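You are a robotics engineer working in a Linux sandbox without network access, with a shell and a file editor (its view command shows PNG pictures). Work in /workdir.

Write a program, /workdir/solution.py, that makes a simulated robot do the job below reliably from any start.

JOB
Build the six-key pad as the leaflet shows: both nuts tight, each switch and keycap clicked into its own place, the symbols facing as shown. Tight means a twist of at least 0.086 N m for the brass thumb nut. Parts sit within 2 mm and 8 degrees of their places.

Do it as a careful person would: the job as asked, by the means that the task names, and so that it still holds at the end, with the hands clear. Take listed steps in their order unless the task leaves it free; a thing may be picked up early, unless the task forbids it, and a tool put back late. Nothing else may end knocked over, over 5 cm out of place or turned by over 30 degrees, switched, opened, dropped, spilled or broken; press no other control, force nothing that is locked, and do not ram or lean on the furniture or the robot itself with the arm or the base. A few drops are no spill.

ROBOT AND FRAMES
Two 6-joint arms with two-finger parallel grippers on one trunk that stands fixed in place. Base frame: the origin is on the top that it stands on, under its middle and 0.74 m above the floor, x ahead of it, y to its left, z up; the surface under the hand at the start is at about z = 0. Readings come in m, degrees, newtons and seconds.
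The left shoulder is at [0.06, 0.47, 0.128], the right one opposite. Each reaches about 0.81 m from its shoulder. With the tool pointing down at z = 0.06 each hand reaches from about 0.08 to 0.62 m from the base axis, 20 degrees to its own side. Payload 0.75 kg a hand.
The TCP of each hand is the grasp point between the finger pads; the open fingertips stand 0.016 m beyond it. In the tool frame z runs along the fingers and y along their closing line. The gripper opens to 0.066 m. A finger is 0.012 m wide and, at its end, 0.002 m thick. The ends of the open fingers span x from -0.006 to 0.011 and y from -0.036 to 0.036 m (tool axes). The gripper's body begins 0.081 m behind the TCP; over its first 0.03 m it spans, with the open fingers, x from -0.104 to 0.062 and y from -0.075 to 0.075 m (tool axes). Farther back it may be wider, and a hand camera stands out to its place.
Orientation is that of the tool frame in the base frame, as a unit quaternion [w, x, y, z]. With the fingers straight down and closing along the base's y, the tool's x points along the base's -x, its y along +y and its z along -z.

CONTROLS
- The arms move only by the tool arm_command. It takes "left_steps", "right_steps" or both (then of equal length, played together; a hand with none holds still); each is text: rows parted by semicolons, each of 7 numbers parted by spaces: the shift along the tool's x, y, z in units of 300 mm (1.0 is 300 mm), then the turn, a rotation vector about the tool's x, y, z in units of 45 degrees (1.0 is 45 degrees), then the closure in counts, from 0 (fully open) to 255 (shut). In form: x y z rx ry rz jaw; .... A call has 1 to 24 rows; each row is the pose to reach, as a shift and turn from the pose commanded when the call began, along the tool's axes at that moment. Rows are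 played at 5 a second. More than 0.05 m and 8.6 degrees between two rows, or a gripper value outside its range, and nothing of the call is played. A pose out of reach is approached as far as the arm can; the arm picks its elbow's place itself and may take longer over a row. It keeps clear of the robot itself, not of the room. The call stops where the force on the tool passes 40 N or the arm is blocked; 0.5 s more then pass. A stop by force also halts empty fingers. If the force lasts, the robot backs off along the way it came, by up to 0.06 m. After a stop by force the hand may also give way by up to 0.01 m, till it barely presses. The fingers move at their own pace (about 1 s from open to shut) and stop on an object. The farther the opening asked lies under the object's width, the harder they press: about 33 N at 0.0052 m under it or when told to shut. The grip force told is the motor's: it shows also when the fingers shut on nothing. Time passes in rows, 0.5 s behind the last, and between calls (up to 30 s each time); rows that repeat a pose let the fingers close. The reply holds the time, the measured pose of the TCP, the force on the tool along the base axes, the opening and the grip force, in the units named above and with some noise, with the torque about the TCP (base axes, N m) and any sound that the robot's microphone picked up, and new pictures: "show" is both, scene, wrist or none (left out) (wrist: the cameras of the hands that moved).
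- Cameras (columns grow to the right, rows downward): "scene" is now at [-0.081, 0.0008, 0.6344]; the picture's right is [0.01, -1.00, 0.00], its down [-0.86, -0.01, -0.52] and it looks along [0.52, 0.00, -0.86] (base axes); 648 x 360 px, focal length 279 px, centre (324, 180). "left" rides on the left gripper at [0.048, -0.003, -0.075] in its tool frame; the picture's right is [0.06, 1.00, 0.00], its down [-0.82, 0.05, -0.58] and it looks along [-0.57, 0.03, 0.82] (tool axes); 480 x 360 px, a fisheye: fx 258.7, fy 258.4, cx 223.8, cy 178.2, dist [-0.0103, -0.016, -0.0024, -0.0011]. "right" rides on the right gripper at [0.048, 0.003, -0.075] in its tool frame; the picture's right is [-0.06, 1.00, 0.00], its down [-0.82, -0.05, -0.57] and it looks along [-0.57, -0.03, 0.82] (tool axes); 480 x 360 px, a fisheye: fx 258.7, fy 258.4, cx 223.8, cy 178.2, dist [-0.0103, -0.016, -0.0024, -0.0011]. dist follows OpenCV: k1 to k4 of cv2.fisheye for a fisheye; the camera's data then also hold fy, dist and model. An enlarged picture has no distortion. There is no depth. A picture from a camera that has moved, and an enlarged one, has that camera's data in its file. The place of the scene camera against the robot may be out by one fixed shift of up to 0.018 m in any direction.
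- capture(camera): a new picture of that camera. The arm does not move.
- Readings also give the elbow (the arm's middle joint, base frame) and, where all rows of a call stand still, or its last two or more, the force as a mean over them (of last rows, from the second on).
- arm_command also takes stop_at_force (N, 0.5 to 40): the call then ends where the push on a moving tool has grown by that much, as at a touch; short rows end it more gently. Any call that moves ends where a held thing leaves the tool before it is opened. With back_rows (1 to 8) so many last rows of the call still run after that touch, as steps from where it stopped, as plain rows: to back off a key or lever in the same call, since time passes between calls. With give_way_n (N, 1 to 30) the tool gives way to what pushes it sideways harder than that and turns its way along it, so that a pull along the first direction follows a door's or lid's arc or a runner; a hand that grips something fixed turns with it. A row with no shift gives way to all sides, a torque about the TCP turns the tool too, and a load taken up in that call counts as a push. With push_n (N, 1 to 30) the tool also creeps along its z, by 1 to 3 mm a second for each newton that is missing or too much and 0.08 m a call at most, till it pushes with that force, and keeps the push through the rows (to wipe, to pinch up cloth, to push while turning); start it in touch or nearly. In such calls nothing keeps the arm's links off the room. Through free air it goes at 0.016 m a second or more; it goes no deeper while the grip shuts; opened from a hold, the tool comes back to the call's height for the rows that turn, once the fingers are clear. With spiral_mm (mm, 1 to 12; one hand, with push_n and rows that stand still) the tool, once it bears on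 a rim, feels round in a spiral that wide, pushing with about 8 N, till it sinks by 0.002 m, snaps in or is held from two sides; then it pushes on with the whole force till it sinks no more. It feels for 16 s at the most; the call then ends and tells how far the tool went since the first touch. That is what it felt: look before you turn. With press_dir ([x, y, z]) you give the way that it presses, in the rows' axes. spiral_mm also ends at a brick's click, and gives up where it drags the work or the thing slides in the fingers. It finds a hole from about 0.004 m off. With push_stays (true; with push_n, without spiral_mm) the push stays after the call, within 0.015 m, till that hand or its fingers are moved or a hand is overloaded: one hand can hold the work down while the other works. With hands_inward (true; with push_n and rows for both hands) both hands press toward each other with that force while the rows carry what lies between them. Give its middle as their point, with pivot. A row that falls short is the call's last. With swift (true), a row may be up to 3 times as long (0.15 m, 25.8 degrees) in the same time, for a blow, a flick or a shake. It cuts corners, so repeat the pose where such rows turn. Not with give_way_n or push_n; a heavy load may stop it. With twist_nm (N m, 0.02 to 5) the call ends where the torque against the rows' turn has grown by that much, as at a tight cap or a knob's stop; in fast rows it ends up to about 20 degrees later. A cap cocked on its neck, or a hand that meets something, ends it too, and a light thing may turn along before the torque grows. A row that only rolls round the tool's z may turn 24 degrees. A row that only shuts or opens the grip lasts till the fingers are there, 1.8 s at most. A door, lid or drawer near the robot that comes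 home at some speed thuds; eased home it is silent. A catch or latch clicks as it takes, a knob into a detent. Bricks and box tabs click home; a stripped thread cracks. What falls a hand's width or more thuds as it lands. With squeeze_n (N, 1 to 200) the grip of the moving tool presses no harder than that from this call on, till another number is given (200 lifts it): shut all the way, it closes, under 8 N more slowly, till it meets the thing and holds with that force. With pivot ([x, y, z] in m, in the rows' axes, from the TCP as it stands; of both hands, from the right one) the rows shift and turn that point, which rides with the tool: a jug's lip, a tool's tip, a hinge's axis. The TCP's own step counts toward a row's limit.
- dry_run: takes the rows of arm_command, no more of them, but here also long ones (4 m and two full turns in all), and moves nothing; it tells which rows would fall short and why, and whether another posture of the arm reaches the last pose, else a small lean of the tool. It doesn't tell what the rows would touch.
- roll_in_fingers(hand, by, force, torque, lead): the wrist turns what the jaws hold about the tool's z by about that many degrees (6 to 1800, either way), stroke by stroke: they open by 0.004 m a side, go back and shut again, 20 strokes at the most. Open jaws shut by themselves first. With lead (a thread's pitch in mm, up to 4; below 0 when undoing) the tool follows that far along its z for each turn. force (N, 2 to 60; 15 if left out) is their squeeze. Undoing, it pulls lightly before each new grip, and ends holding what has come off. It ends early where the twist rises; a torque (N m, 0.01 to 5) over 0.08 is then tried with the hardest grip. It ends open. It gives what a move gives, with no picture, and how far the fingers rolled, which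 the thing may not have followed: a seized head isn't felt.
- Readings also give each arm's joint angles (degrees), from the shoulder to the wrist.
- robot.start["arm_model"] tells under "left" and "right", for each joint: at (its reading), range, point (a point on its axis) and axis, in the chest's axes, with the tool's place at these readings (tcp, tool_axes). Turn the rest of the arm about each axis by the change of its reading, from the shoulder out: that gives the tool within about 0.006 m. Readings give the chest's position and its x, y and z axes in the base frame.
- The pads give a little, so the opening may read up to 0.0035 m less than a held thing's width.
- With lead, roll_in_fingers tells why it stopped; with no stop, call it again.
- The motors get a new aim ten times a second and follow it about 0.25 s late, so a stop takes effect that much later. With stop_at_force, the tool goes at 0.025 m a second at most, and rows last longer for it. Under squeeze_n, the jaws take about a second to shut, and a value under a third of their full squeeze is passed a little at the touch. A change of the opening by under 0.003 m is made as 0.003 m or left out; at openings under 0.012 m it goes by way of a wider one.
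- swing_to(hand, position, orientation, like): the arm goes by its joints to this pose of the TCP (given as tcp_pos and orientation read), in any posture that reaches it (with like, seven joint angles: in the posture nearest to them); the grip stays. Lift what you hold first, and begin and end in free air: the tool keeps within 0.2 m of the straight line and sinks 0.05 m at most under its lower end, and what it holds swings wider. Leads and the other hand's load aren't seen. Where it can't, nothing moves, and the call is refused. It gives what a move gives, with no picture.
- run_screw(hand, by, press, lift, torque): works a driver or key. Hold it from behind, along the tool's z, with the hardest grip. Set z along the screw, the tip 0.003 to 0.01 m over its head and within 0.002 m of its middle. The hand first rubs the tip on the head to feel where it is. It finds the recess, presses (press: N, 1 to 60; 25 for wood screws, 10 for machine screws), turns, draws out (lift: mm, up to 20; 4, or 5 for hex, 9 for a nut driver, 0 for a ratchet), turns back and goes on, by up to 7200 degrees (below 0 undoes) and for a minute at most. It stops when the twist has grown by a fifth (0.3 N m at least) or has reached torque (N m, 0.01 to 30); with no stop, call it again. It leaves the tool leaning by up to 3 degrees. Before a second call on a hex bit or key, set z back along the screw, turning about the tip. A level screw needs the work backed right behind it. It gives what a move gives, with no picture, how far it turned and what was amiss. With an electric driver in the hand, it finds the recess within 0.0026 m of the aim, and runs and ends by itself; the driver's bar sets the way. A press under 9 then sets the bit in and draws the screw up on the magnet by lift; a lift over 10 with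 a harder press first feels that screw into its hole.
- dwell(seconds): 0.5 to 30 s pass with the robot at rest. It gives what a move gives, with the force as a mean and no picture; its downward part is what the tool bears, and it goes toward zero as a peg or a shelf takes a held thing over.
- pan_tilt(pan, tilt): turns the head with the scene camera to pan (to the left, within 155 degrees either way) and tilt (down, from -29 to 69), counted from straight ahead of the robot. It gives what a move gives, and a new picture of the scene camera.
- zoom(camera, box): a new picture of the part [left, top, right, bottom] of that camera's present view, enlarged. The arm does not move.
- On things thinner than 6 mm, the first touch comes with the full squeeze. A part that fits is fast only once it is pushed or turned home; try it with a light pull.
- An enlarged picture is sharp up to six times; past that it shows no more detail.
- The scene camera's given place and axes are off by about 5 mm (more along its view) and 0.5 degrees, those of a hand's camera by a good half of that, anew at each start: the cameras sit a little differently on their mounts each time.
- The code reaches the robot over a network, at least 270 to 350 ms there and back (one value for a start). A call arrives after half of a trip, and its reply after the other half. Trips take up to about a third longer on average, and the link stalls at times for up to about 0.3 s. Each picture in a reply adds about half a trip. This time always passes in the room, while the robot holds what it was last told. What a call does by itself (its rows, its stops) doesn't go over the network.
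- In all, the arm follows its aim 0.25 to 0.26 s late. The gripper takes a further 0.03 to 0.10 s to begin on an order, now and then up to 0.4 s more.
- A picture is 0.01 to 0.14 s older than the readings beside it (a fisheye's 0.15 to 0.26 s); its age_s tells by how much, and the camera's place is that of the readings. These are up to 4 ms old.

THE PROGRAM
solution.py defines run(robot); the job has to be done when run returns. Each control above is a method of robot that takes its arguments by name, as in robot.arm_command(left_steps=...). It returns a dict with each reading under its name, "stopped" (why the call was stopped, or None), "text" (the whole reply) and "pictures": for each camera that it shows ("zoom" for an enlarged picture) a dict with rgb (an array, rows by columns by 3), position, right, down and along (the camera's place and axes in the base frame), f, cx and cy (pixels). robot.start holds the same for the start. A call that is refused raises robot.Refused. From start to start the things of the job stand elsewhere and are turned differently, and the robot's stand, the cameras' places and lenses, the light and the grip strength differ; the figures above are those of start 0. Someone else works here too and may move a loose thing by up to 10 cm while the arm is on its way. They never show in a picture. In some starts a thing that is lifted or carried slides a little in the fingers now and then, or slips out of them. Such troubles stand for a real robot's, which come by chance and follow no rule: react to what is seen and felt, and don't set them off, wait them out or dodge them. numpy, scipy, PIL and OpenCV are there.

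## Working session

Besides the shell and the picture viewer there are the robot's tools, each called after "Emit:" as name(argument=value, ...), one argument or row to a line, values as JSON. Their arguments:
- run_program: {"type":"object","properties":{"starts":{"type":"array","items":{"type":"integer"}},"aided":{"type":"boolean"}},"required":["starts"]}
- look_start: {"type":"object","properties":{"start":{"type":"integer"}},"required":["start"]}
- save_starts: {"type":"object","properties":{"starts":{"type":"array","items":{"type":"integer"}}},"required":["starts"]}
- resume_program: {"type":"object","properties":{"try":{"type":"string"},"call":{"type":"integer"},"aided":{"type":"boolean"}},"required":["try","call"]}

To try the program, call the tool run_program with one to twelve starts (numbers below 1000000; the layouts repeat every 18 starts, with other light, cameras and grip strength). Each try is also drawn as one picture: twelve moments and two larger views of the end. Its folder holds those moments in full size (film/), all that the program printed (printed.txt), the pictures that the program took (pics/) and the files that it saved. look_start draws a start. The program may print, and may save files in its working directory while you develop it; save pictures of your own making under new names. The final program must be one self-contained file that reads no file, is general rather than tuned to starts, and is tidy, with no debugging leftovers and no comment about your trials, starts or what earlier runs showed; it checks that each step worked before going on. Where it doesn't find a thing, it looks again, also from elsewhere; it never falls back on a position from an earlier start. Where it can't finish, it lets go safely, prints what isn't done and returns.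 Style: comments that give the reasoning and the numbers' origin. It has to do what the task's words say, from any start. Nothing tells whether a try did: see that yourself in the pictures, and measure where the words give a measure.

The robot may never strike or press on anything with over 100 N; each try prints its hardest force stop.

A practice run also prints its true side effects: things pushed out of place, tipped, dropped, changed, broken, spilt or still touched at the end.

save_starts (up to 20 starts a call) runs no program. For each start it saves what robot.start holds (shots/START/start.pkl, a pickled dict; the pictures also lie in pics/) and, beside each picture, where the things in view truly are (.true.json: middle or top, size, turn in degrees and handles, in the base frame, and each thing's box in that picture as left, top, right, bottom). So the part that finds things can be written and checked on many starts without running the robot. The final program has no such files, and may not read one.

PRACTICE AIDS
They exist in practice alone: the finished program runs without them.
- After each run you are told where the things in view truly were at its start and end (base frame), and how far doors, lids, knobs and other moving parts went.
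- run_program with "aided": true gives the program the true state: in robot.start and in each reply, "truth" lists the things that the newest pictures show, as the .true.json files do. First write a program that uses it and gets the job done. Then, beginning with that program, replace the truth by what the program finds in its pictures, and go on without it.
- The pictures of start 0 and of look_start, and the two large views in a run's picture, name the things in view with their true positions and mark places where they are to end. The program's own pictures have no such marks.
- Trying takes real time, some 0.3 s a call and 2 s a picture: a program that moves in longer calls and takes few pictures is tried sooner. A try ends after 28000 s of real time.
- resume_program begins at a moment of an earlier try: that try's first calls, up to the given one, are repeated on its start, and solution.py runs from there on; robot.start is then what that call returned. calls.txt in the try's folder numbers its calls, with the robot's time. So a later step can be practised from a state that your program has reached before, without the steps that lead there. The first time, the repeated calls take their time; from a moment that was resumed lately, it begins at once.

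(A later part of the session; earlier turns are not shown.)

```bash
cd /workdir; cat src/d_arm.py src/e_things.py
```

```text
from c_vision import *


# ---------------------------------------------------------------- the arm's geometry and its errors

JOINTS = [0, 1, 3, 4, 5, 6]             # the third of the seven readings is no joint
GIVE = np.array([0, 0.134, 0.118, 0, 0, 0])     # degrees that shoulder and elbow yield to 1 N m
DOWN = pose(np.diag([-1.0, 1.0, -1.0]))  # fingers down, camera looking along the base's x


def reading(reply, side):
    w, x, y, z = reply[side + "_orientation"]
    return pose(Rotation.from_quat([x, y, z, w]).as_matrix(), reply[side + "_tcp_pos"])


class Chain:
    """An arm's kinematics from robot.start["arm_model"]; joint angles are in degrees."""

    def __init__(self, start, side):
        model, chest = start["arm_model"][side], np.array(start["chest position"])
        self.at = np.array(model["at"])[JOINTS]
        self.limits = np.array(model["range"])[JOINTS]
        self.points = np.array(model["point"])[JOINTS] + chest
        self.axes = unit(np.array(model["axis"])[JOINTS])
        self.home = pose(nearest_rotation(np.array(model["tool_axes"]).T), np.array(model["tcp"]) + chest)
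        self.offsets, self.mount, self.flange = np.zeros(6), np.eye(4), np.eye(4)

    def frames(self, q):
        """The tool's pose, and a point on each joint's axis and that axis."""
        T, points, axes = self.mount, [], []
        for axis, point, a in zip(self.axes, self.points, (q + self.offsets - self.at) * DEG):
            points.append(T[:3, :3] @ point + T[:3, 3])
            axes.append(T[:3, :3] @ axis)
            R = rotation(axis * a)
            T = T @ pose(R, point - R @ point)
        return T @ self.home @ self.flange, np.array(points), np.array(axes)

    def tool(self, q):
        return self.frames(q)[0]

    def jacobian(self, q):
        T, points, axes = self.frames(q)
        return T, np.r_[np.cross(axes, T[:3, 3] - points).T, axes.T] * DEG

    def solve(self, goal, q):
        """The joint angles near q for a pose, or None."""
        for _ in range(25):
            T, J = self.jacobian(q)
            miss = np.r_[goal[:3, 3] - T[:3, 3], to_vector(goal @ inverse(T))[3:]]
            if np.abs(miss).max() < 2e-6:
                return q
            step = np.linalg.solve(J.T @ J + 1e-10 * np.eye(6), J.T @ miss)
            q = q + step * min(1, 25 / np.abs(step).max())
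        return None

    def loads(self, q):
        """Gravity's torque on each joint (N m), with guessed link masses."""
        T, points, axes = self.frames(q)
        middles = np.r_[(points[1:5] + points[2:6]) / 2, [apply(T, (0, 0, -0.09))]]
        weights = np.outer((0.8, 0.4, 0.35, 0.3, 0.6), (0, 0, -9.81))
        return np.array([np.cross(middles[max(j - 1, 0):] - points[j], weights[max(j - 1, 0):]).sum(0) @ axes[j]
                         for j in range(6)])

    def slack(self, q):
        """How far each joint sags under its order, and how far friction lets it trail (degrees).

        Both were fitted to the readings after some 250 free moves.
        """
        load = self.loads(q)
        return load * GIVE, (0.1, 0.1, 0.08, 0.18, 0.2, 0.18) + np.abs(load) * (0, 0.075, 0.075, 0, 0, 0)
from d_arm import *


# ---------------------------------------------------------------- the things of the job

class Trouble(Exception):
    """A step did not work out; the text says what was seen or felt."""


class Thing:
    """Something on the table. `pose` is where it was last seen, and None while it is missing.

    A part has a `seat` in the pad's frame, and looks the same at so many `turns` about its z.
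    """

    def __init__(self, name, shape, seat=None, turns=1):
        self.name, self.shape, self.seat, self.turns = name, shape, seat, turns
        self.pose, self.mounted = None, False
        self.fast = False       # it has clicked in, or has been screwed tight

    def lying(self, x, y, yaw, tilted=0.0, level=0.0):
        T = shift(x, y) @ turn("z", yaw) @ turn("y", tilted)
        return shift(z=level - apply(T, self.shape.corners)[:, 2].min()) @ T

    def like(self, T, other):
        """Of the poses that look the same as T, the one nearest to the other."""
        R = T[:3, :3].T @ other[:3, :3]
        yaw = bearing((R[0, 0] + R[1, 1], R[1, 0] - R[0, 1]))
        return T @ turn("z", yaw - wrap(yaw, 360 / self.turns))

    def facings(self, T):
        """The poses that only a symbol tells from T."""
        return [T]

    def standing(self, T, pad):
        """How far a part at pose T is beside its seat and above it, where that is worst."""
        seat = pad @ self.seat
        T = min((self.like(facing, seat) for facing in self.facings(T)), key=partial(angle, seat))
        moved = apply(inverse(seat) @ T, self.marks) - self.marks
        return np.linalg.norm(moved[:, :2], axis=1).max(), moved[:, 2].max()

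    def sits(self, T, pad, under):
        aside, height = self.standing(T, pad)
        return aside < 1.5 * MM and height < under


# For each kind of part: its `width` (mm) between the jaws, their `squeeze` (N), and the tilts at
# which it can lie (`rests`). Heights count from its seat: it meets its stud, hole or stem at `entry`
# and is lowered freely to `landing`; under `caught` it has gone in, and under `home` it is all the way.

class Board(Thing):
    """The fingertips may pinch it at `places` (x, y, the jaws' turn, width) and at `depths` (mm)."""

    width, squeeze, rests, home = 32.0, 25, (0.0,), 1.3 * MM
    marks = rect(150, 16, 0) * MM

    def __init__(self, name, shape, bottom, turns, places, depths):
        super().__init__(name, shape, shift(z=bottom * MM), turns)
        self.entry = (STUD_TOP - bottom) * MM
        self.landing, self.caught = self.entry - 5 * MM, self.entry - 2.5 * MM
        self.blank, self.places, self.depths = shape, places, depths


class Piece(Thing):
    """A nut, switch or keycap. `paint` holds points of its faces that bear its colour.

    To seat it, the fingertips reach down to its height `tips`; else they pinch it at its `middle`.
    """

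    marks = rect(10, 10, 0) * MM

    def __init__(self, name, shape, seat, turns, colour):
        super().__init__(name, shape, seat, turns)
        self.colour = np.array(colour, float)

    def guesses(self, point, level, tilts):
        """Poses on a level at these tilts, turned every way, with the middle over a point."""
        poses = []
        for tilted in tilts:
            for yaw in range(0, 360 if tilted % 180 else self.repeat, 15):
                T = self.lying(0, 0, yaw, tilted, level)
                poses.append(shift(*(point - apply(T, self.middle))[:2]) @ T)
        return poses


class Nut(Piece):
    width, squeeze, rests, repeat = 18.0, 30, (0.0, 90.0, 180.0), 1
    entry, landing, caught, home = np.array([STUD_TOP - PLATE_TOP, 3.8, 5.0, 0.8]) * MM
    middle, tips, blank = (0, 0, 7.5 * MM), 4 * MM, nut_shape()
    paint = np.r_[ring(6, NUT_HEIGHT, n=12), ring(9, 8, n=12)] * MM


class Switch(Piece):
    width, squeeze, rests, repeat = 15.0, 25, (101.0, 32.0, 138.0), 90
    entry, landing, caught, home = np.array([4.9, 4.0, 2.3, 1.1]) * MM
    middle, tips, blank = (0, 0, 0.6 * MM), 2.5 * MM, switch_shape()
    paint = np.array([apply(turn("z", a), (7.02, y, 3.9)) for a in range(0, 360, 90) for y in range(-4, 5, 2)]) * MM


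class Cap(Piece):
    width, squeeze, rests, repeat = 17.5, 25, (0.0, 96.5, 180.0), 90
    entry, landing, caught, home = np.array([STEM_TOP - HOUSING_TOP, 1.5, 2.5, 1.5]) * MM
    middle, tips, blank = (0, 0, 5.5 * MM), 3 * MM, cap_shape([])
    paint = np.r_[rect(12, 12, CAP_HEIGHT), ring(6.5, CAP_HEIGHT, n=4), ring(8.38, 5.5, n=4)] * MM

    def facings(self, T):
        return [T @ turn("z", yaw) for yaw in range(0, 360 // self.turns, 90)]


# Keys from left to right, as in the leaflet, with their colours where the table's grey is 100.
SWITCHES = {"red": (104, 33, 31), "yellow": (114, 94, 28), "blue": (32, 51, 94),
            "brown": (67, 41, 31), "green": (31, 79, 47), "purple": (69, 40, 87)}
CAPS = {"white": (147, 141, 136), "teal": (27, 88, 86), "grey": (75, 76, 77),
        "orange": (137, 73, 30), "black": (27, 28, 27), "pink": (146, 98, 114)}
BRASS = (87, 61, 21)


def kit():
    """The parts in the order of the leaflet's steps, each with its seat in the pad's frame."""
    top = PLATE_TOP * MM
    # The board's tab, from x = -60 to -26, is in the jaws' way but can be pinched itself.
    across, tab = [(x, 0, 0, 32) for x in range(-56, 57, 14)], (-43, 27, 90, 34)
    parts = [Board("circuit board", board_shape(), SEAT_Z, 1, across[3:] + [tab], (-2, -1, 0)),
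             Board("switch plate", plate_shape(), SEAT_Z + BOARD_THICK, 2, across, (1.2, 2.4))]
    parts += [Nut(side + " thumb nut", Nut.blank, shift(x * MM, 0, top), 360, BRASS)
              for side, x in zip(("left", "right"), STUD_X)]
    parts += [Switch(name + " switch", Switch.blank, shift(x * MM, 0, top), 4, colour)
              for (name, colour), x in zip(SWITCHES.items(), KEY_X)]
    parts += [Cap(name + " keycap", cap_shape(SYMBOLS[name]), shift(x * MM, 0, top + HOUSING_TOP * MM),
                  {"orange": 4, "black": 2, "pink": 4}.get(name, 1), colour)
              for (name, colour), x in zip(CAPS.items(), KEY_X)]
    return parts


def robot_shape(start):
    """The robot's parts that stand on the table: both arms' feet and the camera's mast."""
    s = Shape().solid(ring(52, 0, n=12), ring(52, 50, n=12)).solid(ring(42, 50, n=12), ring(42, 92, n=12))
    s.solid(ring(21, 92, n=12), ring(24, 400, -70, n=12))
    for side in ("left", "right"):
        x, y, _ = Chain(start, side).points[0] / MM
        s.solid(*(np.r_[rect(204, 90, z, x, y), rect(90, 204, z, x, y)] for z in (0, 20)))
        s.solid(ring(68, 20, x, y, 12), ring(68, 85, x, y, 12))
        s.solid(*(rect(140, 110, z, x - 150, y) for z in (0, 70)))
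    return s


class Room:
    """All that is known of the table and the things on it."""

    def __init__(self, start):
        self.robot = Thing("robot", robot_shape(start))
        self.robot.pose = np.eye(4)
        self.leaflet, self.tray = Thing("leaflet", leaflet_shape()), Thing("tray", tray_shape(), turns=2)
        self.stands = [Thing("stand", stand_shape(), turns=2) for _ in range(2)]
        self.base, self.parts = Thing("base", base_shape()), kit()

    def things(self, *but):
        for part in self.parts:
            if part.mounted and self.base.pose is not None:
                part.pose = self.base.pose @ part.seat
        everything = [self.robot, self.leaflet, self.tray, *self.stands, self.base, *self.parts]
        return [thing for thing in everything if thing.pose is not None and thing not in but]

    def pad(self, base=True, keys=True):
        """The base with what has been mounted on it, as one shape.

        The plate has 0.7 mm of play on the studs, so a close look uses the base's edges or those of
        the plate's top and the keys. The layers between would give rows of like-looking edges.
        """
        shape = Shape()
        for part in self.parts:
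            if part.mounted:
                shape.add(part.shape, part.seat, edges=keys and not isinstance(part, Nut))
        shape.edges = shape.edges[shape.edges[:, [2, 5]].min(1) > (PLATE_TOP - 0.1) * MM]
        return shape.add(self.base.shape, edges=base)

    def screen(self, point, radius, *but):
        """What may hide something within `radius` of a point."""
        screen = Shape()
        for thing in self.things(*but):
            if thing.shape.clearance(apply(inverse(thing.pose), [point]))[0] < radius + 0.04:
                screen.add(thing.shape, thing.pose, edges=False)
        return screen

    def clearance(self, points, *but, limit=0.03):
        """How far each point stays from all things but the given ones, up to `limit`."""
        gaps = np.full(len(points), limit)
        for thing in self.things(*but):
            local = apply(inverse(thing.pose), points)
            corners = thing.shape.corners
            close = ((local > corners.min(0) - limit) & (local < corners.max(0) + limit)).all(1)
            if close.any():
                gaps[close] = np.minimum(gaps[close], thing.shape.clearance(local[close]))
        return gaps
```

```bash
cd /workdir; cat src/f_survey.py
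```

```text
from e_things import *


# ---------------------------------------------------------------- finding things on the table

TABLE = (-0.08, 0.64), (-0.52, 0.52)    # the part of the table that the arms can reach (x, y)


def top_view(whole, tiles=(), grain=0.7 * MM):
    """Redraws pictures taken from one place as if that camera had looked straight down."""
    eye = whole.pose[:3, 3]
    xs, ys = (np.arange(high - grain / 2, low, -grain) for low, high in TABLE)
    ground = np.stack(np.broadcast_arrays(xs[:, None], ys, 0.0), -1).reshape(-1, 3)
    rgb = np.zeros((len(xs), len(ys), 3), np.float32)
    for picture in (whole, *tiles):
        pixels = picture.project(ground).astype(np.float32)
        seen = picture.inside(pixels, 2).reshape(rgb.shape[:2])
        layer = cv2.remap(picture.rgb, pixels.reshape(*seen.shape, 2), None, cv2.INTER_LINEAR,
                          borderMode=cv2.BORDER_REPLICATE)
        if picture is whole:
            rgb[:] = first = layer
            blind = ~seen
        elif seen.any():
            # Each enlarged picture has an exposure of its own.
            rgb[seen] = layer[seen] * (first[seen].mean(0) / (layer[seen].mean(0) + 1e-3))
    view = Picture(dict(rgb=rgb.clip(0, 255).astype(np.uint8), position=eye, right=(0, -1, 0), down=(-1, 0, 0),
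                        along=(0, 0, -1), f=eye[2] / grain, cx=(TABLE[1][1] - eye[1]) / grain,
                        cy=(TABLE[0][1] - eye[0]) / grain))
    view.blind = blind.astype(np.uint8)
    return view


def cover(view, things, margin=2):
    """Which pixels of a top view show one of the things or nothing, or lie within `margin` of those."""
    mask = view.blind.copy()
    for thing in things:
        for corners in thing.shape.hulls:
            points = apply(thing.pose, corners)
            points[:, 2] = points[:, 2].clip(None, view.pose[2, 3] - 0.03)
            cv2.fillConvexPoly(mask, cv2.convexHull(view.project(points).round().astype(np.int32)), 1)
    return cv2.dilate(mask, np.ones((2 * margin + 1,) * 2, np.uint8))


def table_colour(view, things):
    """The bare table's colour at each pixel: the median over 12 cm, large things left out."""
    rgb = view.rgb.copy()
    taken = cover(view, things, 6) > 0
    rgb[taken] = np.median(rgb[~taken][::17], axis=0)
    small = cv2.medianBlur(cv2.resize(rgb, None, fx=1 / 8, fy=1 / 8, interpolation=cv2.INTER_AREA), 21)
    return cv2.resize(small, rgb.shape[1::-1]).astype(np.float32) + 1


def find_large(view, thing, shape, taken, prior, level=0.0, rolls=(0,), pitches=(0,)):
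    """The best fit of a large thing anywhere in a top view, but on the things already `taken`."""
    middle = shift(*np.mean(TABLE, axis=1), level)
    grain = view.grain(middle[:3, 3])
    # With steps of 4 degrees, the ends of these things are off by 3 mm at the most.
    edges = EdgeMap(view, 3 * MM / grain, 0.45 / grain, cover(view, taken))
    found = [(*edges.slide(shape, middle @ turn("z", yaw) @ turn("x", roll)), roll)
             for yaw in range(0, 360 // thing.turns, 4) for roll in rolls[::2]]
    places = []
    for _, T, roll in sorted(found, key=lambda found: -found[0]):
        T = T @ turn("x", -roll)
        if len(places) < 4 and all(distance(T, other) > 0.02 or angle(T, other) > 15 for other in places):
            places.append(T)
    return max((search(view.around(T[:3, 3], shape.radius + 0.05), shape,
                       [swivel(T, yaw) @ turn("y", pitch) @ turn("x", roll)
                        for yaw in range(-6, 7, 2) for roll in rolls for pitch in pitches],
                       0.025, 1.2 * MM, prior) for T in places), key=lambda fit: fit.share)


def find_stand(view, stand, room):
    """Boards hide most of a stand's edges, so it is found as a dark patch of its size."""
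    shade = (view.smooth / table_colour(view, room.things())).mean(2)
    dark = np.clip(0.62 - shade, -0.15, 0.15) * (1 - cover(view, room.things())) * (1 - cover(view, [room.robot], 35))
    dark = cv2.resize(dark.astype(np.float32), None, fx=1 / 3, fy=1 / 3, interpolation=cv2.INTER_AREA)
    best = 0.0, None
    for yaw in range(0, 180, 3):
        patch = np.zeros((91, 91), np.float32)
        for extra, value in ((8, -1), (0, 1)):
            corners = apply(turn("z", yaw), rect(131 + extra, 54 + extra, 0) * MM)
            cv2.fillConvexPoly(patch, np.round(45 - corners[:, 1::-1] / 3 / view.grain((0, 0, 0))).astype(np.int32), value)
        _, merit, _, pixel = cv2.minMaxLoc(cv2.filter2D(dark, -1, patch, borderType=cv2.BORDER_CONSTANT))
        if merit > best[0]:
            best = merit, stand.lying(*view.on_level(np.multiply(pixel, 3) + 1, 4 * MM)[0, :2], yaw)
    if best[0] < 15:        # a quarter of a stand scores about 50
        return None
    T = best[1]
    return search(view.around(T[:3, 3], 0.12), stand.shape, [swivel(T, yaw) for yaw in range(-4, 5, 2)], 8 * MM, MM,
                  resting(MM, 0.3), room.screen(T[:3, 3], 0.07)).pose


def unexplained(view, room):
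    """The middles of the patches of edges that no known thing accounts for, strongest first."""
    root = 8 * np.sqrt(view.smooth + 8)
    slope = ((cv2.Sobel(root, -1, 1, 0) ** 2 + cv2.Sobel(root, -1, 0, 1) ** 2) / 64).sum(2)
    edges = slope ** 2 / (slope ** 2 + 12.0 ** 2)
    for thing in room.things(room.robot):
        for pixel in Outline(view, thing.shape, thing.pose, 2).pixels:
            cv2.circle(edges, pixel.round().astype(int).tolist(), 4, 0, -1)
    edges *= 1 - cover(view, [t for t in room.things() if t in (room.robot, room.leaflet) or t in room.parts], 3)
    density = cv2.GaussianBlur(edges, (0, 0), 6.5 * MM / view.grain((0, 0, 0)))
    while True:
        _, peak, _, pixel = cv2.minMaxLoc(density)
        if peak < 0.05:
            return
        yield pixel
        cv2.circle(density, pixel, round(0.02 / view.grain((0, 0, 0))), 0, -1)


def colour_seen(view, table, piece, T):
    paint = piece.paint[~piece.blank.hides(piece.paint, apply(inverse(T), view.pose[:3, 3]))]
    u, v = np.clip(view.project(apply(T, paint)), 0, (view.width - 1, view.height - 1)).round().astype(int).T
    return np.median(100 * view.smooth[v, u] / table[v, u], axis=0)


def colour_misfit(seen, own):
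    """About 1 or less for a match, and over 1.5 for the nearest other colour. Shade spares the hue."""
    (light, chroma), (own_light, own_chroma) = ((c.mean(), c - c.mean()) for c in (seen + 1, own))
    vivid, own_vivid = np.linalg.norm(chroma) / light, np.linalg.norm(own_chroma) / own_light
    hue = np.arccos(np.clip(unit(chroma) @ unit(own_chroma), -1, 1)) / DEG * min(1, own_vivid / 0.3) ** 2
    return float(np.linalg.norm([hue / 12, (vivid - own_vivid) / (0.12 + 0.3 * own_vivid),
                                 np.log(light / own_light) / 0.25]))


def find_pieces(view, room, pieces, tumbled):
    """Fits a nut, a switch and a cap to each patch, and shares the patches out by fit and colour.

    Pieces lie in their likeliest pose unless they may have `tumbled`.
    """
    table = table_colour(view, room.things())
    costs, poses, known = [], [], []
    for pixel in islice(unexplained(view, room), len(pieces) + 10):
        ray = np.concatenate([view.on_level(pixel, z * MM) for z in range(40, -1, -1)])
        level = max(ray[room.clearance(ray) < 0, 2], default=0.0)
        point = view.on_level(pixel, level + 7 * MM)[0]
        patch, screen, tried = view.around(point, 0.04), room.screen(point, 0.02), {}
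        for piece in pieces:
            if type(piece) not in tried:
                tilts = piece.rests if tumbled else piece.rests[:1]
                guesses = [T for z in {0.0, level} for T in piece.guesses(point, z, tilts)]
                fit = search(patch, piece.blank, guesses, 12 * MM, 0.8 * MM, resting(MM, 1.5), screen)
                twice = any(kind is type(piece) and distance(T, fit.pose) < 5 * MM for kind, T in known)
                known.append((type(piece), fit.pose))
                tried[type(piece)] = fit.pose, colour_seen(view, table, piece, fit.pose), 4 * (1 - fit.share + twice)
        found = [tried[type(piece)] for piece in pieces]
        costs.append([cost + colour_misfit(colour, piece.colour) for piece, (_, colour, cost) in zip(pieces, found)])
        poses.append([T for T, _, _ in found])
    costs = np.reshape(costs, (-1, len(pieces))).clip(None, 3.5)
    for i, k in zip(*linear_sum_assignment(costs)):
        if costs[i, k] < 3.5:
            piece, T = pieces[k], poses[i][k]
            piece.pose = search_closely(view.around(T[:3, 3], 0.03), piece.shape, piece.facings(T), 3 * MM, 0.7 * MM,
                                        resting(MM, 1.5), room.screen(T[:3, 3], 0.02), tries=4).pose


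def find_again(view, room, thing):
    """The pose of a thing that a top view shows within a few millimetres of where it was, or None."""
    shape, own = thing.shape, []
    if thing is room.base:
        shape, own = room.pad(), [part for part in room.parts if part.mounted]
    point = thing.pose[:3, 3]
    patch = view.around(point, shape.radius + 0.02)
    if min(patch.width, patch.height) < 20:
        return None
    prior = near(3 * MM, 3) if thing in room.parts else resting(0.5 * MM, 0.2)
    fit = search(patch, shape, [thing.pose], 5 * MM, MM, prior, room.screen(point, shape.radius, thing, *own))
    if isinstance(thing, Piece):
        colour = colour_seen(view, table_colour(view, room.things()), thing, fit.pose)
        if colour_misfit(colour, thing.colour) > 2:
            return None
    return fit.pose if fit.share > 0.55 else None


def find_leaflet(view, room):
    guesses = [shift(0.48) @ turn("z", yaw) for yaw in range(-30, 31, 2)]
    room.leaflet.pose = search(view, room.leaflet.shape, guesses, 0.2, 3 * MM, resting(6 * MM, 0.5)).pose


def find_landmarks(view, room, head):
    """Finds the base and the tray, which tell the scene camera's height and tilt, and their sightings."""
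    room.base.pose = room.tray.pose = None
    find_leaflet(view, room)
    sightings, stance = [], inverse(head.correction) @ view.pose
    for thing in (room.base, room.tray):
        fit = find_large(view, thing, thing.shape, room.things(), resting(10 * MM, 1))
        if fit.share > 0.55:
            thing.pose = fit.pose
            sightings.append(Sighting(head, stance, thing, view, fit))
    if room.base.pose is None:
        raise Trouble("the scene camera shows no base")
    calibrate(sightings)
    view.pose = head.viewpoint(stance)
    find_leaflet(view, room)
    return sightings


def find_missing(view, room, tumbled):
    """Looks all over a top view for the things that have no pose."""
    for thing, shape in ((room.base, room.pad()), (room.tray, room.tray.shape)):
        if thing.pose is None:
            fit = find_large(view, thing, shape, [t for t in room.things() if not t.mounted], resting(MM, 0.3))
            thing.pose = flat(fit.pose) if fit.share > 0.55 else None
    for board in room.parts[1::-1]:
        if board.pose is None and not board.mounted:
            # Half off its stand, a board leans by up to 35 degrees across and 8 along.
            fit = find_large(view, board, board.shape, [t for t in room.things() if t not in room.stands],
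                             resting(30 * MM, 15), 8 * MM, (-30, -15, 0, 15, 30), (-6, 0, 6))
            board.pose = fit.pose if fit.share > 0.65 else None
    for stand in room.stands:
        if stand.pose is None:
            stand.pose = find_stand(view, stand, room)
    pieces = [piece for piece in room.parts[2:] if piece.pose is None and not piece.mounted]
    if pieces:
        find_pieces(view, room, pieces, tumbled)


# ---------------------------------------------------------------- calibration

class Sighting:
    """A fit of a landmark (a thing that lies flat on the table) by a camera that stood at `stance`."""

    def __init__(self, camera, stance, landmark, picture, fit):
        self.camera, self.stance, self.landmark = camera, stance, landmark
        self.view = inverse(picture.pose) @ fit.pose
        self.root = 3 * np.linalg.cholesky(fit.information + np.eye(6)).T

    def misfit(self, T):
        return self.root @ to_vector(inverse(self.camera.viewpoint(self.stance) @ self.view) @ T)


def calibrate(sightings):
    """Finds the errors of the cameras and arms, and the landmarks' places, that best fit all sightings.

    Returns each sighting's misfit in standard deviations.
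    """
    cameras, marks = (list(dict.fromkeys(getattr(s, name) for s in sightings)) for name in ("camera", "landmark"))
    starts = [flat(mark.pose) for mark in marks]
    ends = np.cumsum([len(camera.ERRORS) for camera in cameras])

    def misfits(x):
        *errors, places = np.split(x, ends)
        for camera, sizes in zip(cameras, errors):
            camera.set_errors(sizes * camera.ERRORS)
        for mark, T, (dx, dy, yaw) in zip(marks, starts, places.reshape(-1, 3)):
            mark.pose = shift(dx * 0.1, dy * 0.1) @ swivel(T, yaw * 10)
        return np.array([s.misfit(s.landmark.pose) for s in sightings])

    x, weights = np.zeros(ends[-1] + 3 * len(marks)), np.ones((len(sightings), 1))
    for _ in range(6):
        now, unity = misfits(x), np.eye(len(x))
        J = np.stack([((misfits(x + step * 1e-5) - now) * weights).ravel() / 1e-5 for step in unity], 1)
        x = x - np.linalg.solve(J.T @ J + unity, J.T @ (now * weights).ravel() + x)
        sizes = np.sqrt((misfits(x) ** 2).mean(1))
        weights = 1 / np.sqrt(1 + (sizes[:, None] / 2) ** 2)
    return sizes


class Head:
    """The scene camera. It is turned once and then stays, so that one correction holds for it."""

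    ERRORS = np.r_[[10 * MM] * 3, [0.5 * DEG] * 3]

    def __init__(self, robot):
        self.robot, self.correction, self.centre = robot, np.eye(4), np.eye(4)

    def set_errors(self, x):
        self.correction = self.centre @ from_vector(x) @ inverse(self.centre)

    def viewpoint(self, given):
        return self.correction @ given

    def view(self):
        """A top view of the table, from enlarged pictures that each hold about 0.45 by 0.25 m."""
        whole = Picture(self.robot.capture(camera="scene")["pictures"]["scene"])
        self.centre = shift(*whole.pose[:3, 3])
        size, tile = np.array([whole.width, whole.height]), np.array([176, 98])
        pixels = whole.project([(x, y, 0) for x in (-0.05, 0.56) for y in (-0.48, 0.48)])
        low, high = pixels.min(0).clip(0, size), pixels.max(0).clip(0, size)
        us, vs = (np.linspace(a, b - t, int(np.ceil((b - a) / (t - 4)))) for a, b, t in zip(low, high, tile))
        tiles = [Picture(self.robot.zoom(camera="scene", box=[u, v, u + tile[0], v + tile[1]])["pictures"]["zoom"])
                 for v in vs for u in us]
        for picture in (whole, *tiles):
            picture.pose = self.viewpoint(picture.pose)
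        return top_view(whole, tiles)
```

```bash
cd /workdir; cat src/g_hand.py
```

```text
from f_survey import *


# ---------------------------------------------------------------- one hand: moving, gripping, looking

FULL_GAP = 66.0                         # mm, at a closure of 0 counts
TIPS = shift(3.4 * MM, 0, 15.8 * MM)    # the fingers' ends, from the TCP
WRIST = 0.215                           # from the fingers' ends back to the wrist's middle
FINGER, GRIPPER = finger_body(), gripper_body()


class Hand:
    """An arm with its gripper and camera.

    The readings come from the motors and are off by millimetres and degrees, so two chains
    are kept: `told` is what the robot believes, `chain` is calibrated with the camera. Poses
    outside this class are the calibrated ones.
    """

    # How large each error tends to be: joint zeros (degrees), the arm's stand, the fingers.
    ERRORS = np.r_[0.8, 0.7, 0.7, 2.3, 1.0, 3.0, [2.5 * MM] * 3, [0.5 * DEG] * 3,
                   0.5 * MM, 0.5 * MM, 1.2 * MM, [0.3 * DEG] * 3]

    def __init__(self, robot, side, room):
        self.robot, self.side, self.room = robot, side, room
        self.told, self.chain = Chain(robot.start, side), Chain(robot.start, side)
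        self.shoulder = self.told.points[1]
        self.lens = Picture(robot.start["pictures"][side])
        self.camera = inverse(self.told.home @ TIPS) @ self.lens.pose
        self.chain.flange = TIPS
        self.opening = FULL_GAP
        self.held, self.grasp = None, None      # the part in the fingers, and its pose in the tool's frame
        self.heard, self.leads = "", None
        self.note(robot.start)
        self.order, self.adrift = reading(robot.start, side), True

    def set_errors(self, x):
        self.chain.offsets = x[:6]
        self.chain.mount = shift(*self.shoulder) @ from_vector(x[6:12]) @ shift(*-self.shoulder)
        self.chain.flange = TIPS @ from_vector(x[12:])

    def viewpoint(self, q):
        return self.chain.tool(q) @ self.camera

    @property
    def pose(self):
        return self.chain.tool(self.q)

    @property
    def spin(self):
        """The last joint's angle, counted the way that drives a nut down."""
        return self.q[5] * np.sign(self.told.axes[5] @ self.told.home[:3, 2])

    def note(self, reply):
        # The joints read to 0.04 degrees and the TCP to 0.1 mm, so the latter refines the former.
        angles = np.array(reply[self.side + "_joint angles"])[JOINTS]
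        T, J = self.told.jacobian(angles)
        miss = reply[self.side + "_tcp_pos"] - T[:3, 3]
        self.q = angles + J[:3].T @ np.linalg.solve(J[:3] @ J[:3].T + (0.1 * MM / 0.04) ** 2 * np.eye(3), miss)
        self.gap, self.moved = reply[self.side + "_finger_gap"] / MM, True
        return self.listen(reply)

    def listen(self, reply):
        self.heard += "".join(line for line in reply["text"].splitlines() if line.startswith("heard"))
        return reply

    # ---- what is within reach, and what is in the way

    def stretch(self, goal):
        return float(np.linalg.norm(apply(goal, (0, 0, -WRIST)) - self.shoulder))

    def headroom(self, q):
        return float(np.minimum(q - self.told.limits[:, 0], self.told.limits[:, 1] - q).min())

    def joints(self, goal):
        """Joint angles for a pose, with the elbow up and the wrist bent down, or None."""
        if self.stretch(goal) > 0.603:      # upper arm and forearm together are 0.606 m long
            return None
        toward = apply(goal, (0, 0, -WRIST)) - self.shoulder
        q = np.array([self.told.axes[0, 2] * bearing(toward), 20.0, 55, 0, 100, 0])
        home, _, axes = self.chain.frames(q)
        q[5] = to_vector(goal @ inverse(home))[3:] @ axes[5] / DEG
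        q = self.chain.solve(goal, q)
        if q is None:
            return None
        q = wrap(q)
        return q if self.headroom(q) > 3 and q[2] > 12 and q[4] > 15 else None

    def clearance(self, poses, gap, *but, load=None):
        """The least room that the gripper, and the points `load` in it, have at these poses.

        Places are less certain far from the fingertips, so the hull grows by 6 % of that distance.
        """
        finger = FINGER + (0, gap / 2 * MM, 0)
        points = np.r_[finger, finger * (1, -1, 1), GRIPPER, np.zeros((0, 3)) if load is None else load]
        radii = -0.06 * points[:, 2].clip(None, 0)
        points, radii = np.r_[points, [(0, 0, -z) for z in (0.15, 0.18, 0.21, 0.23)]], np.r_[radii, [0.05] * 4]
        placed = [apply(T, points) for T in poses]
        # The forearm runs from the wrist toward the elbow, roughly level.
        placed = [np.r_[p, p[-2] + np.outer((0.05, 0.1, 0.15, 0.2), unit((self.shoulder - p[-2]) * (1, 1, 0)))]
                  for p in placed]
        placed, radii = np.concatenate(placed), np.tile(np.r_[radii, [0.045] * 4], len(poses))
        return float((self.room.clearance(placed, *but, limit=0.09) - radii).min()), float((placed[:, 2] - radii).min())

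    # ---- moving

    def anchor(self):
        """Rows count from the last order, which a stop leaves unknown: gives a known one again."""
        if not self.adrift:
            return
        order = self.told.tool(self.q - self.told.slack(self.q)[0])
        x, y, z, w = Rotation.from_matrix(order[:3, :3]).as_quat()
        try:
            self.note(self.robot.swing_to(hand=self.side, position=order[:3, 3].tolist(), orientation=[w, x, y, z]))
        except self.robot.Refused:
            return
        self.order, self.adrift = order, False

    def play(self, poses, may_stop=False, **options):
        """Plays up to 24 poses, as the robot counts them, as rows."""
        closure = round(255 * (1 - self.opening / FULL_GAP))
        steps = [to_vector(inverse(self.order) @ T) / ((0.3,) * 3 + (45 * DEG,) * 3) for T in poses]
        rows = ";".join(" ".join(f"{v:.6f}" for v in step) + f" {closure}" for step in steps)
        reply = self.note(self.robot.arm_command(**{self.side + "_steps": rows}, **options))
        self.order, self.leads = poses[-1], None
        if reply["stopped"] or "push_n" in options:
            self.order, self.adrift = reading(reply, self.side), True
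        if reply["stopped"] and not may_stop:
            raise Trouble(reply["stopped"])
        return reply["stopped"]

    def send(self, orders, **options):
        """Plays joint orders as rows, each within a row's limits of 0.05 m and 8.6 degrees."""
        poses, last = [], self.order
        for goal in map(self.told.tool, orders):
            n = int(max(distance(last, goal) / 0.047, angle(last, goal) / 8.3)) + 1
            step = to_vector(inverse(last) @ goal)
            poses += [last @ from_vector(step * i / n) for i in range(1, n + 1)]
            last = goal
        for i in range(0, len(poses), 24):
            stopped = self.play(poses[i:i + 24], **options)
            if stopped:
                return stopped
        return None

    def follow(self, path, **options):
        """Leads the joints along a path, ordering ahead of it by their sag and friction."""
        orders, last = [], self.q
        for q in path:
            sag, friction = self.told.slack(q)
            orders.append(q - sag + friction * np.clip((q - last) / 0.1, -1, 1))
            last = q
        return self.send(orders, **options)

    def line(self, goal, step):
        """The joint path of a straight move, `step` metres a row."""
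        start = self.pose
        n = int(max(distance(start, goal) / step, angle(start, goal) / 6)) + 1
        twist, path = to_vector(inverse(start) @ goal), [self.q]
        for i in range(1, n + 1):
            q = self.chain.solve(start @ from_vector(twist * i / n), path[-1])
            if q is None or self.headroom(q) < 0:
                raise Trouble("a straight move leaves the arm's reach")
            path.append(q)
        return path[1:]

    def glide(self, goal, step=0.012, **options):
        return self.follow(self.line(goal, step), **options)

    def raised(self, q, height):
        """Joint angles with the fingertips lifted to a height, drawn inward where the reach asks for it."""
        T = self.chain.tool(q)
        if T[2, 3] >= height:
            return q
        inward = unit((self.shoulder - T[:3, 3]) * (1, 1, 0))
        for back in (0, 0.015, 0.04, -0.03):
            goal = shift(*inward * back + (0, 0, height - T[2, 3])) @ T
            lifted = self.chain.solve(goal, q) if self.stretch(goal) < 0.6 else None
            if lifted is not None and self.headroom(lifted) > 1 and lifted[4] > 10:
                return lifted
        return q - (0, (height - T[2, 3]) / 0.4 / DEG, 0, 0, 0, 0)

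    def routes(self, end):
        """Ways to the joint angles `end` as lists of corners, the shortest first."""
        if distance(self.pose, self.chain.tool(end)) < 0.05:
            yield [end]
        for height in (0.06, 0.085, 0.12):
            yield [self.raised(self.q, height), self.raised(end, height), end]
        # With the arm drawn in to 0.33 m, the gripper can turn clear of the mast and the leaflet.
        for height in (0.06, 0.1):
            start, stop = self.raised(self.q, height), self.raised(end, height)
            yield [start, np.array([start[0], -4, 92, 0, 92, start[5]]), np.array([stop[0], -4, 92, 0, 92, stop[5]]), stop, end]

    def travel(self, goal, margin=0.012):
        """Goes to a pose by the first way that keeps `margin` from all things, or the roomiest."""
        end = self.joints(goal)
        if end is None:
            raise Trouble("a pose is out of reach")
        load = None if self.held is None else apply(self.grasp, self.held.shape.samples(6 * MM))
        gap = max(self.gap, self.opening)

        def room(path):
            return min(self.clearance([self.chain.tool(q) for q in path], gap, self.held, load=load))

        enough, best = min(margin, room([self.q]), room([end])) - MM, (-1.0, None)
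        for corners in self.routes(end):
            path, fine = [], []
            for a, b in zip([self.q] + corners, corners):
                span = distance(self.chain.tool(a), self.chain.tool(b)) / 0.035
                n = int(max(span, angle(self.chain.tool(a), self.chain.tool(b)) / 8, np.abs(b - a).max() / 7)) + 1
                # The arm is two rows late, so a corner is held that long.
                path += list(np.linspace(a, b, n + 1)[1:]) + [b] * 2 * bool(np.abs(b - a).max() > 0.5)
                fine += list(np.linspace(a, b, 2 * n + 1)[1:])
            best = max(best, (room(fine), path), key=lambda way: way[0])
            if best[0] >= enough:
                break
        if best[0] < min(enough, 2 * MM) - MM:
            raise Trouble("there is no free way")
        self.anchor()
        self.follow(best[1])

    def lift(self, metres):
        self.follow(np.linspace(self.q, self.raised(self.q, self.pose[2, 3] + metres), 5)[1:])

    def park(self):
        """Beside the work, where the arm hides nothing from the scene camera."""
        goal = shift(0.3, 0.96 * self.shoulder[1], 0.19) @ DOWN
        if distance(self.pose, goal) > 0.03:
            self.travel(goal)

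    def creep(self, goal, points, rows=1):
        """A move of a few millimetres that brings the given points of the tool to their places.

        The wrist's two bending joints only move in jerks of about 1 mm, so they are left stuck. Each
        other joint is ordered ahead by the lead that it last needed to go that way.
        """
        T, origins, axes = self.chain.frames(self.q)
        at, joints = apply(T, points), np.arange(6)
        J = np.stack([np.cross(axis, at - origin).ravel() for origin, axis in zip(origins, axes)], 1) * DEG
        step = np.linalg.lstsq(J * (1, 1, 1, 0, 0, 1), (apply(goal, points) - at).ravel(), rcond=None)[0]
        moving, way = np.abs(step * J).max(0) > 0.08 * MM, (step > 0).astype(int)
        (sag, friction), aim, leads = self.told.slack(self.q), self.told.solve(self.order, self.q), self.leads
        if aim is None:
            raise Trouble("the arm is at the end of its reach")
        if leads is None:
            leads = np.array([np.minimum(aim - self.q, -sag - 0.7 * friction), np.maximum(aim - self.q, 0.7 * friction - sag)])
        orders = [np.where(moving, self.q + step * min(row / rows, 1) + leads[way, joints], aim) for row in range(1, rows + 3)]
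        self.send(orders)
        # A joint that is held up by something is not to push ever harder.
        leads[way[moving], moving] = np.clip(orders[-1] - self.q, -sag - 2.5 * friction, 2.5 * friction - sag)[moving]
        self.leads, self.moved = leads, False

    def settle(self, goal, across, upright, points=Piece.marks, tries=8):
        """Corrects the pose till the given points of the tool are within these distances of their places."""
        self.anchor()
        if distance(self.pose, goal) > 5 * MM or angle(self.pose, goal) > 1.2:
            self.glide(shift(z=MM) @ goal, 3 * MM)
        self.rest()
        for _ in range(tries):
            miss = apply(goal, points) - apply(self.pose, points)
            if np.linalg.norm(miss[:, :2], axis=1).max() < across and abs(miss[:, 2].mean()) < upright:
                return
            self.creep(goal, points)

    def press(self, goal, *newtons, **options):
        """Bears straight down at `goal` with each force for a row.

        The soft joints are springs: each is ordered ahead by what its share of the force bends it.
        An order that simply lies deeper would also shove sideways, by half as much.
        """
        q = self.chain.solve(goal, self.q)
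        if q is None:
            raise Trouble("a pose is out of reach")
        sag, friction = self.told.slack(q)
        levers = -self.chain.jacobian(q)[1][2] / DEG * (0, 1, 1, 0, 0, 0)
        return self.send([q - sag + (friction * np.sign(levers) + GIVE * levers * force) * (force > 0)
                          for force in newtons], **options)

    def hold(self, rows=1, **options):
        """Repeats the last order, as while the fingers move."""
        return self.play([self.order] * rows, **options)

    def roll(self, degrees, step=23.0, **options):
        """Turns the wrist's last joint alone, so that the rest of the arm stays put."""
        n = int(abs(degrees) / step) + 1
        # A row's turn is told from the call's start, so a call keeps under half a turn.
        for rows in np.array_split(np.arange(n), max(n // 24, abs(degrees) // 170) + 1):
            stopped = self.play([self.order @ turn("z", degrees / n * (i + 1)) for i in range(len(rows))], **options)
            if stopped:
                return stopped
        return None

    def open(self, gap):
        self.opening, self.held = min(gap, FULL_GAP), None
        self.hold(may_stop=True)

    def grip(self, newtons):
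        self.opening = 0.0
        self.hold(squeeze_n=newtons)

    # ---- looking

    def rest(self):
        """Lets the arm come to a stand: it creeps on for a moment after a move."""
        if self.moved:
            self.note(self.robot.dwell(seconds=0.5))
        self.moved = False

    def look(self, points, margin):
        """An enlarged picture of the points and `margin` around them (sharp up to six times: 80 pixels)."""
        self.rest()
        viewpoint = self.viewpoint(self.q)
        seen = apply(inverse(viewpoint), points)
        pixels, size = self.lens.pixels(seen), np.array([self.lens.width, self.lens.height])
        low, high = pixels.min(0).clip(0, size), pixels.max(0).clip(0, size)
        half = np.clip((high - low).max() / 2 + margin * self.lens.focal[0] / np.linalg.norm(seen.mean(0)), 40, 150)
        middle = np.clip((low + high) / 2, half + 1, size - half - 1)
        reply = self.listen(self.robot.zoom(camera=self.side, box=np.r_[middle - half, middle + half].tolist()))
        picture = Picture(reply["pictures"]["zoom"])
        picture.pose = viewpoint
        return picture

    def screen(self, point, radius, *but):
        """What may hide something within `radius` of a point: the fingers, their load and other things."""
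        screen = self.room.screen(point, radius, self.held, *but).add(finger_screen(self.gap), self.pose, edges=False)
        if self.held is not None and self.held not in but:
            screen.add(self.held.shape, self.pose @ self.grasp, edges=False)
        return screen

    def find_fingers(self):
        """The camera sits about 3 mm off its given place; the fingers' outline shows where."""
        guesses = [shift(*self.camera[:3, 2] * depth * MM) for depth in range(-8, 9, 2)]
        for gap in (FULL_GAP, 45, 25):
            self.open(gap)
            fingers = finger_shape(self.gap)
            picture = self.look(apply(self.pose, fingers.edges[:, :3]), 0.02)
            picture.pose = self.camera
            fit = search(picture, fingers, guesses, 10 * MM, 0.6 * MM, lambda _, T: near(3 * MM, 0.3)(np.eye(4), T))
            if fit.share > 0.75:
                self.camera = inverse(fit.pose) @ self.camera
                return
        raise Trouble(f"the {self.side} camera does not show the fingers")
```

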